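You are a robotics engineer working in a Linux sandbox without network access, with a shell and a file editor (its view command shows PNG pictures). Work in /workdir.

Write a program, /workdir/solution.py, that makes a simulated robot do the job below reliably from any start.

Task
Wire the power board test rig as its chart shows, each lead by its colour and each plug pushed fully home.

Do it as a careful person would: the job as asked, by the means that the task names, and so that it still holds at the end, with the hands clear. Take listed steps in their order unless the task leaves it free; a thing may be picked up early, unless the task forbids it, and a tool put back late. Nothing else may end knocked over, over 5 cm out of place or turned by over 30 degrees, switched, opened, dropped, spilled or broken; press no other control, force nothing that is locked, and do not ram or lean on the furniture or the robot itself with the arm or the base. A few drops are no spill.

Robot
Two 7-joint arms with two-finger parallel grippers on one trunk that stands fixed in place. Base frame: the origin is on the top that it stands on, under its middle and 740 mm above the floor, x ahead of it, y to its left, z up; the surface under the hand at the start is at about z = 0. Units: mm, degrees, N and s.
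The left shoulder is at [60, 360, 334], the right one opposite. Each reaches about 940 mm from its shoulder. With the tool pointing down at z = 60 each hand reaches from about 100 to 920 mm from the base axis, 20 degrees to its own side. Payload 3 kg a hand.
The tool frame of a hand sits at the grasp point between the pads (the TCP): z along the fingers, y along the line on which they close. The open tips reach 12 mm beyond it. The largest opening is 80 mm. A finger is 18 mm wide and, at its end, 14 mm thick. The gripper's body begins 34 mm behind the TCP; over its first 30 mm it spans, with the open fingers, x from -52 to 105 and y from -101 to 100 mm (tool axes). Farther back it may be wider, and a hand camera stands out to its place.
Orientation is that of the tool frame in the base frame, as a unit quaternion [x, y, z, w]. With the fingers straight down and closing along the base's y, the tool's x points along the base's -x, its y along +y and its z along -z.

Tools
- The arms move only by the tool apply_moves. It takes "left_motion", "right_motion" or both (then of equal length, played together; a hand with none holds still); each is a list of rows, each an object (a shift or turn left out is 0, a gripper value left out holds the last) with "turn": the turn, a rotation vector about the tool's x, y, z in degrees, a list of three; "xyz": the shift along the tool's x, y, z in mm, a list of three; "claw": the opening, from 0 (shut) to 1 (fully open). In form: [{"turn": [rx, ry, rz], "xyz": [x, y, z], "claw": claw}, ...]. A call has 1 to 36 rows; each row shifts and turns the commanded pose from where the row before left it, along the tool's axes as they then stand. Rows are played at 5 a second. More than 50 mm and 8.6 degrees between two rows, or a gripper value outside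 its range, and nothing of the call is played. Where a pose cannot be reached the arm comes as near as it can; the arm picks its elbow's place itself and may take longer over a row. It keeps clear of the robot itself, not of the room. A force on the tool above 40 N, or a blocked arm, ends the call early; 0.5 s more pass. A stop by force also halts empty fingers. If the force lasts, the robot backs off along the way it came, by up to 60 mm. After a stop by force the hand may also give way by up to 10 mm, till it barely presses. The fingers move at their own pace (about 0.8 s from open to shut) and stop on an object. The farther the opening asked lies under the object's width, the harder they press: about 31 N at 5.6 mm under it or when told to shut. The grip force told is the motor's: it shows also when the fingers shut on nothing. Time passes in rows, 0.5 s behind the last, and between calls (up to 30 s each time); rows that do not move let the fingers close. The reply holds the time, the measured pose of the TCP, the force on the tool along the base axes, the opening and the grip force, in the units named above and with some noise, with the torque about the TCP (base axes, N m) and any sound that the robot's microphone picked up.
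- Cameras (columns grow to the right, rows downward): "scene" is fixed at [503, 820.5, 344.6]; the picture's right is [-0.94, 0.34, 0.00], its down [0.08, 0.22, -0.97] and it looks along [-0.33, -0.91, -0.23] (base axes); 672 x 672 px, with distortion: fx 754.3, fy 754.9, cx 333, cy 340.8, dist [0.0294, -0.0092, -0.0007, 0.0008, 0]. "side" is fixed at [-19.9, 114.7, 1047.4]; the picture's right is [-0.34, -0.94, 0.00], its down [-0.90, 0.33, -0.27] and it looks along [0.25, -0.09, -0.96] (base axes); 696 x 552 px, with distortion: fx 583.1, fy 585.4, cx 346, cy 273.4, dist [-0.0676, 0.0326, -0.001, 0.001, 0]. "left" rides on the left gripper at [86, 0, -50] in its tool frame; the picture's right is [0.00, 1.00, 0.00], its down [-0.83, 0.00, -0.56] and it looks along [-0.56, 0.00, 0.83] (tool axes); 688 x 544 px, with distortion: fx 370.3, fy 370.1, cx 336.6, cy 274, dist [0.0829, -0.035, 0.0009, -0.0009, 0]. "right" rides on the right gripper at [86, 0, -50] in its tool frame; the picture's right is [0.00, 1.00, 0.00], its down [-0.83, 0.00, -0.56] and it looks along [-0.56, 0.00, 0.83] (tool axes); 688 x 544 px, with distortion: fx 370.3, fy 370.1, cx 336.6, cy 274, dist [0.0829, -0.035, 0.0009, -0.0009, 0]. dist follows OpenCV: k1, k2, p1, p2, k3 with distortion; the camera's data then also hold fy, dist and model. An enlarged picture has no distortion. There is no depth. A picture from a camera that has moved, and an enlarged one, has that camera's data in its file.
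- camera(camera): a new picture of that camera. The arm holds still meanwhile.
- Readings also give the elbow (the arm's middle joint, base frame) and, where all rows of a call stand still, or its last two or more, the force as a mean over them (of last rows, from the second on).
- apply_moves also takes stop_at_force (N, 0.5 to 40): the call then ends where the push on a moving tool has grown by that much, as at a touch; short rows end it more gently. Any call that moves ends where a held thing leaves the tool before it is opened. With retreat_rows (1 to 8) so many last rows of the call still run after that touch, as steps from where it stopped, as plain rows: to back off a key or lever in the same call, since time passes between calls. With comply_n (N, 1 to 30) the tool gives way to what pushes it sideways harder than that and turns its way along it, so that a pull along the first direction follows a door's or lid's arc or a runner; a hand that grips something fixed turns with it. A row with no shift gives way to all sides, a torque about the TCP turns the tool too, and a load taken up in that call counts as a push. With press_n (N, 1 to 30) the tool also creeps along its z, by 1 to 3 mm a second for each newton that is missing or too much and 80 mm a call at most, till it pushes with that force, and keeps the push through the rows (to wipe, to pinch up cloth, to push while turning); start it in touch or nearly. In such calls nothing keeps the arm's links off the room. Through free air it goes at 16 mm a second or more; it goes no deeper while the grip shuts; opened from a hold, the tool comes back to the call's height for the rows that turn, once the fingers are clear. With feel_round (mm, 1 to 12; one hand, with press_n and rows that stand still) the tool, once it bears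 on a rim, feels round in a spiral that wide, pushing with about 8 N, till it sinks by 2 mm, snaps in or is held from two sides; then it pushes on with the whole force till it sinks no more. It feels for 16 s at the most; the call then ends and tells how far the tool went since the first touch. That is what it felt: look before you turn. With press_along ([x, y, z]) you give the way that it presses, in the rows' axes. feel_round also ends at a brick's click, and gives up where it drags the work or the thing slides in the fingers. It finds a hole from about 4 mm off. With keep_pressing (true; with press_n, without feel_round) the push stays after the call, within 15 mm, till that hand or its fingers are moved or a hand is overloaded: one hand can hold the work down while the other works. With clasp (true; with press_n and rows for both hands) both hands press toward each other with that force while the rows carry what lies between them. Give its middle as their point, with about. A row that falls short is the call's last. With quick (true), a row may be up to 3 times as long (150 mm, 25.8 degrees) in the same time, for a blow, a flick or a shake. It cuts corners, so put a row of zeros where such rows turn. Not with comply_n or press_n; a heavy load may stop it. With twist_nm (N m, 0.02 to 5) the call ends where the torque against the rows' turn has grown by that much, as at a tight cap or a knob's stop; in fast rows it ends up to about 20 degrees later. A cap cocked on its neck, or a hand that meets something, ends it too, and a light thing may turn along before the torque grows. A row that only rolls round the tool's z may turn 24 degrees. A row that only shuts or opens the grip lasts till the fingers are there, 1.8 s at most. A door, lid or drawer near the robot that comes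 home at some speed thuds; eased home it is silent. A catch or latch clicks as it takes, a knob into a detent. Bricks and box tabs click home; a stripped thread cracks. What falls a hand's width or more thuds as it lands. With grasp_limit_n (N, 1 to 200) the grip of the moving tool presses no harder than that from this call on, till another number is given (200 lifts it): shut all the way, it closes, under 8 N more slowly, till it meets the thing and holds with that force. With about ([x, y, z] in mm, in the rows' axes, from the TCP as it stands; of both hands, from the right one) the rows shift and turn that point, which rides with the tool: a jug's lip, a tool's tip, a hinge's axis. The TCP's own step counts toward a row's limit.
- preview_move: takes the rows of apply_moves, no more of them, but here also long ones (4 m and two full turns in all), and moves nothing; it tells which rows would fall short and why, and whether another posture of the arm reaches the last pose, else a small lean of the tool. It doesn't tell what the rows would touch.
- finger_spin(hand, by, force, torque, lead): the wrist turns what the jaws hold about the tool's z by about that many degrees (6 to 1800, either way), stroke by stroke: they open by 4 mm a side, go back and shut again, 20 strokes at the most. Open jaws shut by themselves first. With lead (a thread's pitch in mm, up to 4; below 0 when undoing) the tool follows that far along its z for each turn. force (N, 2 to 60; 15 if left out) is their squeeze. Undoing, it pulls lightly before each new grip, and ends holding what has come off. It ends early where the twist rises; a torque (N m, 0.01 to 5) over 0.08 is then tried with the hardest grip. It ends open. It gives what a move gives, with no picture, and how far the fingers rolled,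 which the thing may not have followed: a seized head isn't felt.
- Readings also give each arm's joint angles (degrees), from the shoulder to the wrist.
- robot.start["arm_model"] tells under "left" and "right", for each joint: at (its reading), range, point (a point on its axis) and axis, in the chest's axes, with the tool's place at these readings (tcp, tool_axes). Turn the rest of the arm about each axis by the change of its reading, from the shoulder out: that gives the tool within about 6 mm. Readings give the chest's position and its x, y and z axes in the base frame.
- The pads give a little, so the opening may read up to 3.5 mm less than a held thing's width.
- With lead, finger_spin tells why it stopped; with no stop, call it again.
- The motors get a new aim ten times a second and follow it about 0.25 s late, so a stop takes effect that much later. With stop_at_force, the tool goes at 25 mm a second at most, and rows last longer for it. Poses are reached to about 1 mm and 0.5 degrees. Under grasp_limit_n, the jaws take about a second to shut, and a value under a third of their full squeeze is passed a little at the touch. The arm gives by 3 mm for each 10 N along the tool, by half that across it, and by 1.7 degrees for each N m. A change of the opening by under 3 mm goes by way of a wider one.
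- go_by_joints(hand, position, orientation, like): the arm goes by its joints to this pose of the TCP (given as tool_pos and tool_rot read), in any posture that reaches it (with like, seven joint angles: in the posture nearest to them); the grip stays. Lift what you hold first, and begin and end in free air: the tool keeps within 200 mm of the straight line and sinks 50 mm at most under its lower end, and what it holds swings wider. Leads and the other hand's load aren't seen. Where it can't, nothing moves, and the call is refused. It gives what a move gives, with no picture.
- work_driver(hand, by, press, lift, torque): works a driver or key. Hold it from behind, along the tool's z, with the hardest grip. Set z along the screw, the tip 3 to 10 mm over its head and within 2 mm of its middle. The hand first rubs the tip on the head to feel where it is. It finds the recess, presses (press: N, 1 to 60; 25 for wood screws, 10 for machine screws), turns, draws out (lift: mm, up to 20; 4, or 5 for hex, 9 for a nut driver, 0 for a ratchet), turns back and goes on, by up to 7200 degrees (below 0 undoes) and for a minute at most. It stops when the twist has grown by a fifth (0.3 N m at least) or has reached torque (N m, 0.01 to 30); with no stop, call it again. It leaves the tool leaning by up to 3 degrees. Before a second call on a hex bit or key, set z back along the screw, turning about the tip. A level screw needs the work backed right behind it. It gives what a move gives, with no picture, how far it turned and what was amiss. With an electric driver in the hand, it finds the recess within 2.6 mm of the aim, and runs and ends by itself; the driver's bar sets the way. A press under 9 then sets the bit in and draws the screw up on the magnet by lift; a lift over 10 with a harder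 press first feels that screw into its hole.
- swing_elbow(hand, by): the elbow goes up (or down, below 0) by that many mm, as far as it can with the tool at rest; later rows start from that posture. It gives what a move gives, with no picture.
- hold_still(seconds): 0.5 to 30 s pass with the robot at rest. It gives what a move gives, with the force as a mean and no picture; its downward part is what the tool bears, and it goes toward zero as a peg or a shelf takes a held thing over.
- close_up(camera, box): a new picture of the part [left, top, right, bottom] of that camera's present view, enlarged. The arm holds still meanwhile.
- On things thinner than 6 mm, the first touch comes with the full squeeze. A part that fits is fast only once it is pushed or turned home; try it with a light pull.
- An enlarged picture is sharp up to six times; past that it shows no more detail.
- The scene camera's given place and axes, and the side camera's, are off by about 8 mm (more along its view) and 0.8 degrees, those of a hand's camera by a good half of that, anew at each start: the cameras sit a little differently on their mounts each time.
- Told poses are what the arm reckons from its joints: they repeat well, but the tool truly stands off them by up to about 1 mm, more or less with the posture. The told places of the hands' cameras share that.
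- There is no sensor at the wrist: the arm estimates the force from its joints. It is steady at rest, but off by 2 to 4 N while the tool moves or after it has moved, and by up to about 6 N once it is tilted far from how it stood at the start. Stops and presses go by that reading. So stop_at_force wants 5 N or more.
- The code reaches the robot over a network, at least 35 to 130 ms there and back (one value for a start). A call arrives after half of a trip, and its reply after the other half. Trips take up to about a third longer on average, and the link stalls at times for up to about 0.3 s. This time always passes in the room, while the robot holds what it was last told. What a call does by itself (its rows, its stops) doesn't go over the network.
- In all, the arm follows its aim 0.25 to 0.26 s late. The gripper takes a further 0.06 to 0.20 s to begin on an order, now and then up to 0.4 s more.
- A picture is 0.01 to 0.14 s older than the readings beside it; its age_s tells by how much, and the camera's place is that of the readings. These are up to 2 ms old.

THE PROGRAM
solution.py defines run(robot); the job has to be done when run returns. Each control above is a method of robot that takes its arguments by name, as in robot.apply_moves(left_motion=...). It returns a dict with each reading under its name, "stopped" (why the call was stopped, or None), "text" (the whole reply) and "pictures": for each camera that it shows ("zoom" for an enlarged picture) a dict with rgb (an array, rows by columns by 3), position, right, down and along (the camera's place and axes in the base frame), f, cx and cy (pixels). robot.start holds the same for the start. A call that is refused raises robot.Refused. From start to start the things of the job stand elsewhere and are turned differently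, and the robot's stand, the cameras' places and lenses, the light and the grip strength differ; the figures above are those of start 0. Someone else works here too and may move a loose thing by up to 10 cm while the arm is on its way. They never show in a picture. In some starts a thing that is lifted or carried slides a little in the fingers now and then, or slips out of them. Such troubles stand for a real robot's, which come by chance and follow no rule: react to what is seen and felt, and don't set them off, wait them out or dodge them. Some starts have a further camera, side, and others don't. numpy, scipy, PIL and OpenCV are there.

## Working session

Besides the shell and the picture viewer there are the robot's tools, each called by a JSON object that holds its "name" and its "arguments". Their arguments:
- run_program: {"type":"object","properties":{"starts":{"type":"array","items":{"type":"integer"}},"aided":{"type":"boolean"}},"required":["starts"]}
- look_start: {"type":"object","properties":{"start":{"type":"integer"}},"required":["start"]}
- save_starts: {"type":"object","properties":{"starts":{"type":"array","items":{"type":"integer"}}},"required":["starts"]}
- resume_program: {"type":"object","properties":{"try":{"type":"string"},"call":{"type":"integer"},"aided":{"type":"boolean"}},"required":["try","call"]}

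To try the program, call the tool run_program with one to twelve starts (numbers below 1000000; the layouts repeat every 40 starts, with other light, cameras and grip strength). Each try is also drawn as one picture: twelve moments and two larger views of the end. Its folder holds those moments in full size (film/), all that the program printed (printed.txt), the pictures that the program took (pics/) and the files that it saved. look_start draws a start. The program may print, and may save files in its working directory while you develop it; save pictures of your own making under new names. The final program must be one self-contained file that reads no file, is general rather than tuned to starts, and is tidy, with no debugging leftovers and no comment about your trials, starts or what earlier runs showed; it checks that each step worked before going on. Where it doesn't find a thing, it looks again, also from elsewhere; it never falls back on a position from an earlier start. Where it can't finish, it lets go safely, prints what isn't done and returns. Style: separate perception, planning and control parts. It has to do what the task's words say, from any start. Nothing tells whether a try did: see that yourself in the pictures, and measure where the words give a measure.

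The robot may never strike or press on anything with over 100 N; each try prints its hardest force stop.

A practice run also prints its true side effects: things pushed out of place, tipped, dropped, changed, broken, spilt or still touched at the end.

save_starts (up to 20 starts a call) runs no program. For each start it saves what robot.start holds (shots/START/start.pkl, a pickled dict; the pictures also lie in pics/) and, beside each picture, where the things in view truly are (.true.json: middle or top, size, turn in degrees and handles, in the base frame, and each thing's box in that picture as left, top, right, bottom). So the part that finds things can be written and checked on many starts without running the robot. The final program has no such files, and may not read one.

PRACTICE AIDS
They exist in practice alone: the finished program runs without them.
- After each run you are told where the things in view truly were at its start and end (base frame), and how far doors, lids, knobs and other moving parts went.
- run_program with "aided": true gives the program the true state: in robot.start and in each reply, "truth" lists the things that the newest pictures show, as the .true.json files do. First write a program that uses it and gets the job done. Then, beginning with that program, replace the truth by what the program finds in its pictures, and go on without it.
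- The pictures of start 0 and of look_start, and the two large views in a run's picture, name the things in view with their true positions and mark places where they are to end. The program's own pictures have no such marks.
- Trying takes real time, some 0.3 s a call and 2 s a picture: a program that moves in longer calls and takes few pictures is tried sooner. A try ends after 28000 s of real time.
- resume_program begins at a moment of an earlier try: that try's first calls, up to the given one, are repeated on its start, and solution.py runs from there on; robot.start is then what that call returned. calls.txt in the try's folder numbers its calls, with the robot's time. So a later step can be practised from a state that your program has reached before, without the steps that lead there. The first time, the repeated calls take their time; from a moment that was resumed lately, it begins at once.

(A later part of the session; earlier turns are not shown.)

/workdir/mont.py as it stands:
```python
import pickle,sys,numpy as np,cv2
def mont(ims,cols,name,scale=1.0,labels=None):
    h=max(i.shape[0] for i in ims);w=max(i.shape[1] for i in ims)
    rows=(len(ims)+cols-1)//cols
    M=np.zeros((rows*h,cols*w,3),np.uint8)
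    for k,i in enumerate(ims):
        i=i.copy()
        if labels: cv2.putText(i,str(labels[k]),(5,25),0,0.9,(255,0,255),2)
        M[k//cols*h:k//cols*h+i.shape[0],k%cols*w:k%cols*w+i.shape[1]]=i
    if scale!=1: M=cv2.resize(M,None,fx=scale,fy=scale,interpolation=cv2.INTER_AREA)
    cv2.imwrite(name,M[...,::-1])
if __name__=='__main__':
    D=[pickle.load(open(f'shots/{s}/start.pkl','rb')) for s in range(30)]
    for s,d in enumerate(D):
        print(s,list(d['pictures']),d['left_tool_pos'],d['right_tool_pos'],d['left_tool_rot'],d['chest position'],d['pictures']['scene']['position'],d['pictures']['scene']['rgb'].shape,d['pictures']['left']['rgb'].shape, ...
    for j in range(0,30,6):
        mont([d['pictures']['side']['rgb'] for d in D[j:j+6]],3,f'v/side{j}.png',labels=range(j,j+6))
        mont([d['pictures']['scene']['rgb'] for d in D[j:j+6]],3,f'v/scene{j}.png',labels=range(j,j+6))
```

```bash
cd /workdir; cat truth.py vw.py geo.py; python3 truth.py | head -150; ls runs; ls runs/012_start0 runs/005_start0 shots/0
```

```text
import json,glob
def truth(s):
    T={}
    for f in glob.glob(f'shots/{s}/pics/*.true.json'):
        for t in json.load(open(f))['things']:
            T[(t['name'],tuple(t['centre']))]=t
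    return list(T.values())
if __name__=='__main__':
    names=set()
    for s in range(30):
        T=truth(s)
        out=f'{s:2d} '
        for c in 'red yellow black blue green'.split():
            out+=c[:3]+':'+' '.join('%d,%d,%d/%d'%(*t['centre'],t['tilt']) for t in T if t['name']==c+' banana plug').replace('/90','')+'  '
        out+=str([(t['centre'],t['yaw']) for t in T if t['name']=='wiring chart'])
        print(out)
        names|={t['name'] for t in T}
    print(names)
import sys,pickle,cv2,numpy as np
from mont import mont
d=sys.argv[1]; cols=int(sys.argv[2]); ims=[]
for n in sys.argv[3:]:
    if n.endswith('.png'): ims.append(cv2.imread(f'{d}/{n}')[...,::-1])
    else: ims.append(list(pickle.load(open(f'{d}/{n}.pkl','rb'))['pictures'].values())[0]['rgb'])
mont(ims,cols,'v/a.png',labels=sys.argv[3:])
import numpy as np, cv2, pickle
np.set_printoptions(precision=2, suppress=True, linewidth=160)
def pic(path):
    return list(pickle.load(open(path,'rb'))['pictures'].values())[0]
def KD(p):
    return np.array([[p['f'],0,p['cx']],[0,p.get('fy',p['f']),p['cy']],[0,0,1.]]), np.array(p.get('dist',np.zeros(5)),float)
def ray(p,uv):
    K,D=KD(p); n=cv2.undistortPoints(np.array(uv,float).reshape(-1,1,2),K,D).reshape(-1,2)
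    d=np.c_[n,np.ones(len(n))]@np.array([p['right'],p['down'],p['along']])
    return d/np.linalg.norm(d,axis=1,keepdims=True)
def onz(p,uv,z):
    d=ray(p,uv); o=np.array(p['position']); return o+d*((z-o[2])/d[:,2:3])
def proj(p,P):
    K,D=KD(p); c=(np.array(P,float).reshape(-1,3)-p['position'])@np.array([p['right'],p['down'],p['along']]).T
    return cv2.projectPoints(c,np.zeros(3),np.zeros(3),K,D)[0].reshape(-1,2)
def tri(obs):
    A=np.zeros((3,3));b=np.zeros(3)
    for p,uv in obs:
        d=ray(p,uv)[0]; M=np.eye(3)-np.outer(d,d); A+=M; b+=M@p['position']
    P=np.linalg.solve(A,b); return P,[float(np.linalg.norm(proj(p,P)[0]-uv).round(1)) for p,uv in obs]
 0 red:209,224,6 173,-74,6  yel:152,195,6 232,-97,6  bla:304,239,6 243,-170,9  blu:213,-30,6 226,-333,6  gre:269,52,6 240,-250,6  [([596.0, 57.0, 133.0], -90.0)]
 1 red:118,106,6 48,-190,6  yel:262,209,6 247,-94,10/92  bla:212,83,6 313,-318,6  blu:212,-47,6 164,-347,6  gre:270,69,6 270,-235,6  [([595.0, -28.0, 133.0], -88.0)]
 2 red:-6,195,6 93,-91,9/93  yel:150,136,6 85,-160,6  bla:233,222,6 257,-192,6  blu:89,71,6 165,-223,6  gre:214,-7,6 200,-310,6  [([545.0, 37.0, 133.0], -91.0)]
 3 red:118,189,6/89 269,28,16/103  yel:224,247,6 218,-57,6  bla:273,198,6 239,-214,6  blu:155,71,6/85 200,-228,6  gre:277,25,6 243,-277,6  [([598.0, -9.0, 133.0], -89.0)]
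 4 red:49,100,6 90,-201,6  yel:157,163,6 109,-137,6  bla:220,194,6 238,-211,6  blu:172,-15,6 195,-318,6  gre:241,57,6 203,-244,6  [([551.0, -36.0, 133.0], -90.0)]
 5 red:147,200,6 133,-103,6  yel:192,338,6 189,34,6  bla:229,239,6 264,-173,6  blu:160,28,6 191,-275,6  gre:224,162,6 191,-140,6  [([548.0, 84.0, 133.0], -91.0)]
 6 red:189,149,6 160,-151,6  yel:262,241,6 227,-61,6  bla:300,186,6 241,-219,6  blu:156,101,6 204,-197,6  gre:271,93,6/87 277,-210,6  [([594.0, -19.0, 133.0], -91.0)]
 7 red:162,157,6 129,-145,6  yel:199,285,6 241,-16,6  bla:301,225,6 303,-189,6  blu:200,85,6 139,-213,6  gre:274,116,6 234,-185,6  [([593.0, 11.0, 133.0], -91.0)]
 8 red:166,181,6 153,-122,6  yel:212,245,6 225,-58,6  bla:298,220,6 315,-194,6  blu:191,64,6 192,-240,6  gre:280,37,6 261,-267,6  [([589.0, -7.0, 133.0], -93.0)]
 9 red:115,129,6 98,-175,6  yel:239,294,6 258,-10,6  bla:304,184,6 314,-230,6  blu:102,7,10/92 231,-268,6  gre:199,151,6 274,-144,6  [([591.0, 0.0, 133.0], -90.0)]
10 red:181,89,6 157,-210,6  yel:229,102,6 242,-202,6  bla:296,120,6 301,-293,6  blu:147,-12,6 205,-310,6  gre:265,-31,6 254,-335,6  [([587.0, -121.0, 133.0], -92.0)]
11 red:222,314,6 128,25,6  yel:244,187,6 191,-103,9/89  bla:279,190,6 307,-223,6  blu:221,46,6 163,-253,6  gre:265,87,6/88 252,-214,6  [([593.0, -6.0, 133.0], -92.0)]
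12 red:58,160,6 136,-134,6  yel:221,229,6 239,-74,6  bla:308,180,6 315,-233,6  blu:192,74,6 202,-229,6  gre:282,-16,6 247,-318,6  [([592.0, -10.0, 133.0], -92.0)]
13 red:198,324,6 114,33,6/87  yel:126,194,6 158,-108,6  bla:313,325,6 296,-89,6  blu:220,114,6 176,-187,6  gre:278,41,6 227,-259,6  [([586.0, 65.0, 133.0], -87.0)]
14 red:113,183,6 196,-108,6/88  yel:242,258,6 232,-46,6  bla:309,163,6 304,-251,6  blu:155,93,6 176,-210,6  gre:283,11,6 219,-286,6  [([593.0, 30.0, 133.0], -90.0)]
15 red:208,205,6 177,-97,6/88  yel:213,42,6 120,-247,6  bla:273,160,6 309,-252,6  blu:116,-94,6/88 234,-374,6  gre:268,-32,6 305,-333,6  [([596.0, -160.0, 133.0], -91.0)]
16 red:151,258,6 159,-45,6  yel:246,157,6 145,-130,6  bla:303,239,6 303,-175,6  blu:208,8,6 177,-294,6  gre:273,54,6 295,-249,6  [([596.0, -14.0, 133.0], -92.0)]
17 red:113,187,6 93,-116,6  yel:252,267,6 228,-36,6  bla:300,178,6 303,-236,6  blu:202,45,6 121,-248,6  gre:264,37,6 200,-260,6  [([593.0, 65.0, 133.0], -88.0)]
18 red:218,148,6 236,-155,6  yel:323,289,6 242,-4,6  bla:273,207,6/88 305,-205,6  blu:217,75,6 188,-228,6  gre:266,35,6 234,-267,6  [([602.0, 25.0, 133.0], -90.0)]
19 red:88,147,6 59,-156,6  yel:218,219,6 195,-84,6  bla:256,196,6 253,-217,6  blu:140,-29,6 199,-328,6  gre:170,127,6 185,-177,6  [([541.0, 0.0, 133.0], -90.0)]
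20 red:101,205,6 138,-97,6  yel:270,134,6 182,-157,6  bla:309,225,6 309,-188,6  blu:225,-63,6 322,-350,6  gre:280,39,6 274,-265,6/88  [([603.0, 41.0, 133.0], -90.0)]
21 red:137,225,6 96,-76,6  yel:243,223,6 182,-75,6  bla:300,268,6 294,-146,6  blu:208,139,6/87 236,-164,6/89  gre:267,57,6 209,-242,6  [([602.0, -17.0, 133.0], -90.0)]
22 red:77,140,6 180,-145,9/88  yel:213,159,6 118,-127,6  bla:294,261,6 296,-153,6  blu:209,85,6 163,-216,6  gre:279,26,6 280,-278,6  [([600.0, -11.0, 133.0], -91.0)]
23 red:194,107,6 93,-179,6  yel:204,226,6 251,-74,6  bla:271,95,6 312,-316,6  blu:198,44,6 167,-258,6  gre:259,21,6 246,-281,6  [([585.0, -159.0, 133.0], -93.0)]
24 red:146,253,6 138,-51,6  yel:263,233,6 250,-71,6  bla:290,313,6 295,-101,6  blu:190,188,6 214,-115,6  gre:266,111,6 243,-192,6  [([591.0, 50.0, 133.0], -90.0)]
25 red:153,225,6 86,-72,6  yel:211,253,6 242,-50,6  bla:249,244,6 310,-166,6  blu:146,112,6 259,-169,6  gre:255,52,6 222,-249,6  [([595.0, 14.0, 133.0], -90.0)]
26 red:124,209,6 143,-94,6  yel:235,171,6 188,-129,6  bla:289,261,6 297,-153,6  blu:152,91,6 187,-211,6  gre:277,2,6 213,-296,6  [([586.0, -14.0, 133.0], -92.0)]
27 red:145,155,6 130,-148,6  yel:208,108,6 236,-194,6  bla:279,110,6 241,-302,6  blu:191,-28,6 198,-332,6  gre:285,-59,6 340,-358,6  [([593.0, 13.0, 133.0], -88.0)]
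28 red:47,178,6 107,-120,6  yel:189,264,6 173,-39,6  bla:231,227,6 194,-185,6  blu:162,50,6 165,-254,6  gre:227,87,6 256,-216,6  [([539.0, 6.0, 133.0], -87.0)]
29 red:176,34,6 145,-269,6  yel:241,177,6 226,-127,6  bla:308,156,6 226,-247,6  blu:281,49,6 244,-252,6  gre:284,-28,6 308,-330,6  [([592.0, -86.0, 133.0], -88.0)]
{'yellow banana plug', 'red banana plug', 'yellow test lead', 'black test lead', 'green banana plug', 'green test lead', 'blue test lead', 'blue banana plug', 'red test lead', 'black banana plug', 'wiring chart'}
003_start0
004_start0
005_start0
005_start15
005_start2
006_start0
007_start0
008_start0
009_start0
010_start0
011_start0
012_start0
013_start1
013_start10
013_start11
013_start13
013_start15
013_start2
013_start22
013_start23
013_start3
013_start4
013_start5
013_start9
014_start0
runs/005_start0:
calls.txt
film
film.png
left0.pkl
left1.pkl
left2.pkl
left3.pkl
left4.pkl
left5.pkl
left6.pkl
left7.pkl
left8.pkl
leftf.pkl
pics
printed.txt
right0.pkl
right1.pkl
right2.pkl
right3.pkl
right4.pkl
right5.pkl
right6.pkl
right7.pkl
right8.pkl
rightf.pkl
solution.py

runs/012_start0:
a.pkl
b.pkl
c.pkl
calls.txt
d.pkl
e.pkl
f0.pkl
f1.pkl
f2.pkl
f3.pkl
f4.pkl
f5.pkl
f6.pkl
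film
film.png
g.pkl
log.txt
pics
printed.txt
solution.py

shots/0:
pics
start.pkl
```

View /workdir/start0/pics/000_side.png

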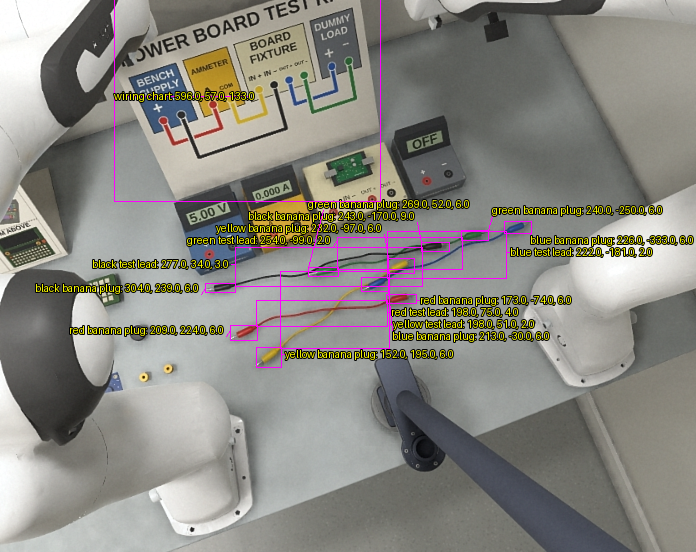

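```bash
cd /workdir; cat runs/012_start0/log.txt | cut -c1-220; sed -n '/^@guarded/,$p' runs/012_start0/solution.py; rm -f v/a.png; python3 vw.py runs/012_start0 3 a b c g f0 f6
```

```text
  #1 apply_moves left 8  [449.8, 271.4, 399.6] q [  6 -29   6 137   3  71  10]  F [0.3, 1.2, 0.7] w 80.0   t 2.2 dt 2.4
  #2 apply_moves right 8  [450.0, -289.2, 400.4] q [  5 -29   4 138   2  72   8]  F [-0.6, -0.6, 1.2] w 80.0   t 4.5 dt 1.6
  #3 go_by_joints left 0  [330.1, 399.7, 420.5] q [  6 -55 -10 150  -8  84   0] ('dq', array([-0.8,  0. ,  0.5, -0.1,  0.6, -0. , -0.8])) F [0.3, 0.0, -0.8] w 80.0   t 6.1 dt 1.3
  #4 apply_moves left 1  [330.0, 399.9, 420.2] q [  6 -55 -10 150  -8  84   0]  F [0.1, 0.3, -0.5] w 21.8   t 7.3 dt 2.1
  #5 go_by_joints right 0  [330.0, -399.9, 419.4] q [  2 -54  -8 150  -6  84  -2] ('dq', array([-0.6, -0.2,  0.3,  0.2,  0.5, -0.3, -0.7])) F [0.3, 1.4, -0.3] w 80.0   t 8.8 dt 1.5
  #6 apply_moves right 1  [330.0, -399.8, 419.8] q [  2 -54  -8 150  -6  84  -2]  F [0.1, 1.2, -0.4] w 22.0   t 10.1 dt 1.3
  #7 go_by_joints right 0  [248.8, -162.7, 221.9] q [ 38 -30  -3 164  19  64 -20] ('dq', array([-0.8, -0.2,  1.1,  0. ,  0.3, -0.1, -0.2])) F [0.3, 0.5, 1.5] w 22.0   t 12.0 dt 2.0
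  #8 go_by_joints right 0  [213.7, -43.4, 163.8] q [ 92 -17 -31 164 -17  32 -16] ('dq', array([-0.4,  0.2,  0.6, -0.2,  0.1,  0.1,  0.1])) F [-0.5, -0.2, 0.3] w 22.0   t 14.4 dt 2.9
  #9 camera right dt 1.9
  #10 apply_moves right 5  [213.8, -44.3, 33.3] q [ 84  16 -12 160  36   5 -55]  F [-0.6, 0.4, 1.5] w 22.0   t 16.2 dt 2.0
  #11 apply_moves right 4  [213.0, -44.0, 14.7] q [ 80  20  -5 158  44   2 -61]  F [-0.8, 0.1, 9.5] w 22.0   t 17.6 dt 2.5
  #12 apply_moves right 1  [214.3, -43.8, 15.2] q [ 81  20  -6 158  43   3 -61]  F [2.5, -1.4, 8.3] w 10.7   t 18.9 dt 4.4
  #13 apply_moves right 3  [212.3, -44.8, 81.3] q [104   4 -37 164  11  13 -35]  F [-0.1, -0.2, 0.4] w 10.7   t 20.1 dt 4.5
  #14 camera right dt 2.0
[{'name': 'blue banana plug', 'centre': [212.0, -31.0, 72.0], 'size': [11.0, 11.0, 46.0], 'yaw': 7.0, 'tilt': 90, 'foot_top_z': [66.0, 78.0]}, {'name': 'blue banana plug', 'centre': [226.0, -323.0, 6.0], 'size': [11.0, 1
  #15 apply_moves right 16  [294.7, -81.2, 34.4] q [ 93  20 -36 152  53  26   7]  F [0.0, 1.1, 1.0] w 10.5   t 24.1 dt 11.7
  #16 camera right dt 2.8
[{'name': 'blue banana plug', 'centre': [307.0, -81.0, 23.0], 'size': [11.0, 11.0, 46.0], 'yaw': -170.0, 'tilt': 80, 'foot_top_z': [14.0, 33.0]}, {'name': 'blue banana plug', 'centre': [224.0, -308.0, 6.0], 'size': [11.0
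  #17 go_by_joints left 0  [466.6, 404.0, 335.9] q [-14 -35  10 158  -4  37  18] ('dq', array([ 0.2,  0. , -0.4, -0.2, -0. ,  0.4, -0.1])) F [-2.5, 0.1, 1.5] w 21.8   t 26.2 dt 6.4
  #18 go_by_joints left 0  [514.4, 400.9, 250.2] q [-33 -15  31 166   1 -11  35] ('dq', array([ 1.3, -0. , -0.7,  0. ,  2.3,  0.2, -1.7])) F [-1.5, 1.7, 0.8] w 21.8   t 28.2 dt 4.4
  #19 go_by_joints left 0  [453.6, 263.1, 150.2] q [-36   3  31 163 -63 -16  32] ('dq', array([ 10.8,  -0.5, -10.8,  -0.3,  -1.3,  -0.3,   1.7])) F [-0.9, 2.6, 1.4] w 21.8   t 30.5 dt 7.3
  #20 go_by_joints left 0  [300.0, 200.0, 129.5] q [ -58   20   50  161 -120  -22   22] ('dq', array([ 2. , -1.3, -2.5,  0.9,  3.8, -1. , -4.3])) F [-0.7, 0.8, 0.4] w 21.8   t 32.7 dt 7.3
  #21 camera left dt 1.9
  #22 apply_moves right 2  [294.6, -81.3, 34.6] q [ 93  20 -36 152  52  26   7]  F [-0.7, 1.2, 1.1] w 11.1   t 33.9 dt 2.5
  #23 apply_moves right 11 {'stop_at_force': 5} [303.0, -81.2, 33.3] q [ 92  21 -36 151  52  27   7]  F [-1.2, 1.0, 1.0] w 11.1  stopped in row 8 (right hand): the force on the tool changed by as much as was asked; the  
  #24 close_up left dt 2.4
[{'name': 'blue banana plug', 'centre': [315.0, -81.0, 22.0], 'size': [11.0, 11.0, 46.0], 'yaw': -171.0, 'tilt': 80, 'foot_top_z': [12.0, 32.0]}, {'name': 'blue banana plug', 'centre': [224.0, -308.0, 6.0], 'size': [11.0
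  #25 apply_moves right 6  [303.7, -81.1, 38.3] q [ 92  20 -37 152  51  27   8]  F [-5.1, -0.2, 0.4] w 11.1   t 38.1 dt 5.5
  #26 close_up left dt 1.8
75 [-1.24, 0.84, 0.36] [{'name': 'blue banana plug', 'centre': [315.0, -81.0, 26.0], 'size': [11.0, 11.0, 46.0], 'yaw': 177.0, 'tilt': 77, 'foot_top_z': [16.0, 37.0]}, {'name': 'blue banana plug', 'centre': [224.0, -308.
  #27 apply_moves right 8  [310.0, -80.8, 46.0] q [ 93  19 -39 152  48  27  10]  F [-0.5, 2.2, 1.1] w 12.3   t 40.5 dt 10.9
  #28 close_up left dt 2.1
65 [-1.39, 0.78, 0.4] [{'name': 'blue banana plug', 'centre': [319.0, -80.0, 32.0], 'size': [11.0, 11.0, 46.0], 'yaw': 179.0, 'tilt': 52, 'foot_top_z': [13.0, 51.0]}, {'name': 'blue banana plug', 'centre': [224.0, -308.0
  #29 apply_moves right 7  [310.7, -82.0, 52.9] q [ 94  18 -41 152  45  28  11]  F [-1.1, 0.5, 0.5] w 11.1   t 42.7 dt 7.5
  #30 close_up left dt 2.1
55 [-1.29, 0.77, 0.31] [{'name': 'blue banana plug', 'centre': [321.0, -82.0, 36.0], 'size': [11.0, 11.0, 46.0], 'yaw': -180.0, 'tilt': 44, 'foot_top_z': [16.0, 57.0]}, {'name': 'blue banana plug', 'centre': [224.0, -307
  #31 apply_moves right 8  [315.3, -81.0, 58.4] q [ 94  17 -42 152  43  29  12]  F [-2.0, 0.1, 1.3] w 11.1   t 45.1 dt 5.7
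  #32 close_up left dt 1.5
45 [-1.29, 0.78, 0.37] [{'name': 'blue banana plug', 'centre': [324.0, -81.0, 40.0], 'size': [11.0, 11.0, 46.0], 'yaw': -180.0, 'tilt': 35, 'foot_top_z': [18.0, 63.0]}, {'name': 'blue banana plug', 'centre': [224.0, -305
  #33 apply_moves right 8  [320.4, -81.7, 65.1] q [ 94  16 -44 152  41  30  14]  F [-2.4, -0.3, 0.1] w 11.2   t 47.5 dt 5.5
  #34 close_up left dt 1.6
35 [-1.37, 0.78, 0.33] [{'name': 'blue banana plug', 'centre': [327.0, -82.0, 46.0], 'size': [11.0, 11.0, 46.0], 'yaw': 179.0, 'tilt': 26, 'foot_top_z': [22.0, 69.0]}, {'name': 'blue banana plug', 'centre': [225.0, -304.
  #35 apply_moves right 7  [325.2, -81.6, 69.1] q [ 95  15 -44 151  39  30  14]  F [-2.0, -0.2, 0.7] w 11.2   t 49.7 dt 5.3
  #36 close_up left dt 2.3
25 [-1.5, 0.83, 0.25] [{'name': 'blue banana plug', 'centre': [330.0, -82.0, 49.0], 'size': [11.0, 11.0, 46.0], 'yaw': -180.0, 'tilt': 18, 'foot_top_z': [25.0, 73.0]}, {'name': 'blue banana plug', 'centre': [230.0, -302.
  #37 apply_moves right 8  [332.7, -80.9, 72.7] q [ 94  15 -45 150  38  31  15]  F [-1.8, 0.9, 0.6] w 11.2   t 52.2 dt 5.0
  #38 close_up left dt 1.5
15 [-1.44, 0.86, 0.56] [{'name': 'blue banana plug', 'centre': [334.0, -81.0, 52.0], 'size': [11.0, 11.0, 46.0], 'yaw': -180.0, 'tilt': 6, 'foot_top_z': [28.0, 76.0]}, {'name': 'blue banana plug', 'centre': [231.0, -298.
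  #39 apply_moves right 2  [332.6, -80.8, 72.7] q [ 94  15 -45 150  38  31  15]  F [-0.4, 0.9, 0.8] w 10.7   t 53.4 dt 1.3
  #40 apply_moves right 2  [311.9, -81.4, 113.3] q [102   1 -55 156  16  31  33]  F [-0.6, 0.0, 1.1] w 10.7   t 54.4 dt 2.2
  #41 camera right dt 1.9
[{'name': 'blue banana plug', 'centre': [313.0, -82.0, 92.0], 'size': [11.0, 11.0, 46.0], 'yaw': 180.0, 'tilt': 7, 'foot_top_z': [69.0, 116.0]}, {'name': 'blue banana plug', 'centre': [234.0, -286.0, 9.0], 'size': [11.0,
```

View /workdir/v/a.png

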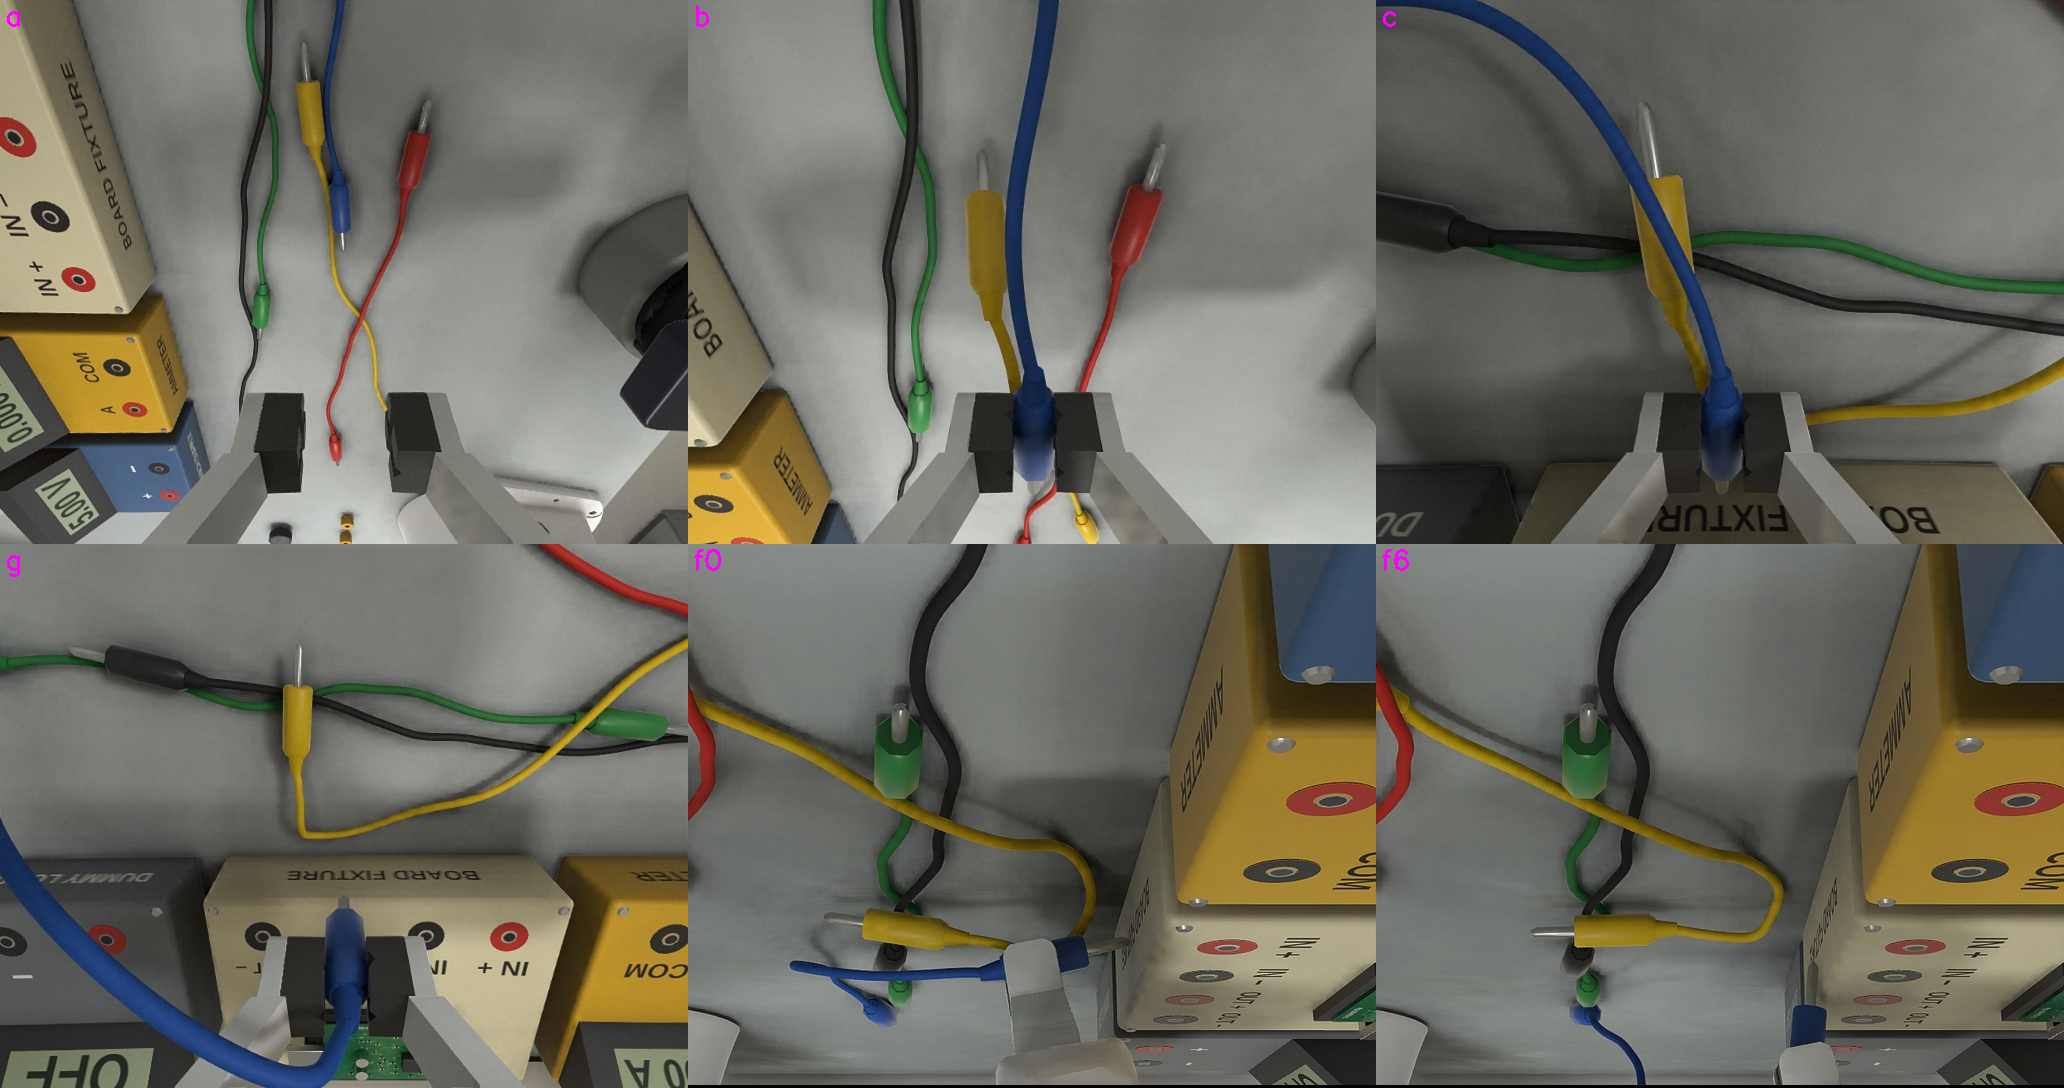

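```bash
cd /workdir; sed -n '/^def run/,$p' runs/013_start1/solution.py; rm -f v/a.png; python3 - <<'E'
import pickle
from mont import mont
ims=[list(pickle.load(open(f'runs/013_start{s}/left0.pkl','rb'))['pictures'].values())[0]['rgb'] for s in (1,2,3,4,5,9,10,11,13,15,22,23)]
mont(ims,4,'v/a.png',scale=0.7,labels=(1,2,3,4,5,9,10,11,13,15,22,23))
E
```

```text
def run(robot):
    link=Link(robot); room=Room(make_arms(robot.start)); H={h:Hand(link,room,h) for h in HANDS}
    for h,hand in H.items():
        k=hand.key; k[2]=400; k2=k.copy(); k2[0]=450; hand.follow(k,k2,length=48)
    for h,hand in H.items(): hand.travel_to(key_at([330,400*HANDS[h],420],180,0)); hand.open_to(20)
    centre=np.array([350,0,PANEL_Z])
    for h,hand in H.items():
        views=[]
        for i,(heading,lean,d) in enumerate([(180,-15,470),(180,5,480),(130,-20,380),(180,-45,360),(230,-20,380)]):
            hand.travel_to(viewpoint(centre,heading,lean,d)); o=snap(hand,f'{h}{i}'); views.append(View(o['pictures'][h]))
            if i==0:
                r=find_rings(views[0]); centre=(r.max(0)+r.min(0))/2; print(len(r),centre)
        t=_time.time(); c=calibrate(views); print('CAL',h,c and (c[0],c[1].T),_time.time()-t)
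        hand.mount,S=c; room.place_rig(S); pickle.dump(c,open(f'cal_{h}.pkl','wb'))
        for i,dy in enumerate((160,-160)):
            hand.travel_to(viewpoint(np.array([room.front_x-135,centre[1]+dy,0]),180,-40,345)); snap(hand,f'{h}s{i}')
        hand.travel_to(key_at([330,400*HANDS[h],420],180,0))
```

View /workdir/v/a.png

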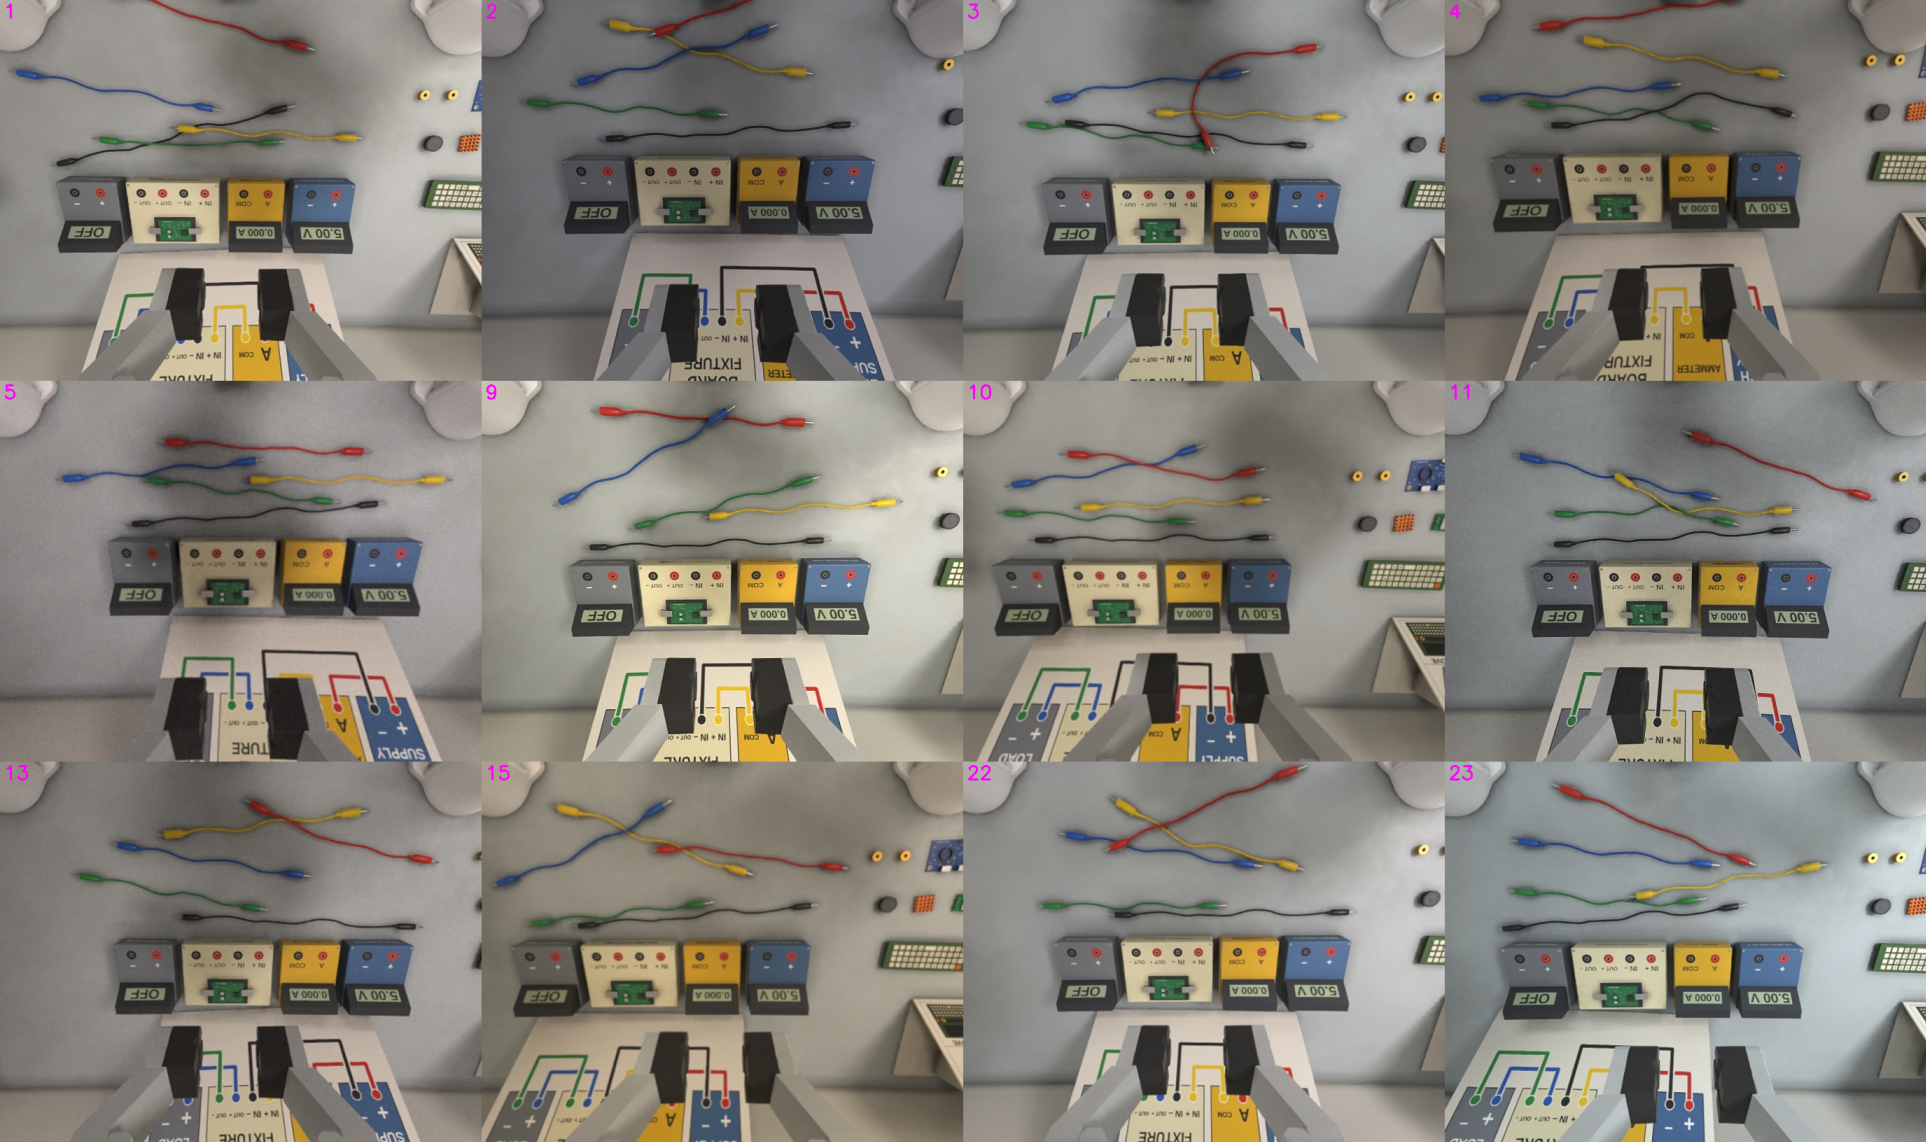

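```bash
cd /workdir; rm -f v/a.png; python3 - <<'E'
import pickle,os
from mont import mont
fs=[f'runs/005_start{s}/left0.pkl' for s in (0,2,15)]+[f'runs/013_start{s}/left1.pkl' for s in (1,2,3,4,5,9,10,11,13,15,22,23)]
fs=[f for f in fs if os.path.exists(f)][:12]
ims=[list(pickle.load(open(f,'rb'))['pictures'].values())[0]['rgb'] for f in fs]
mont(ims,4,'v/a.png',scale=0.7,labels=[f[5:-10] for f in fs])
E
```

```text
(no output)
```

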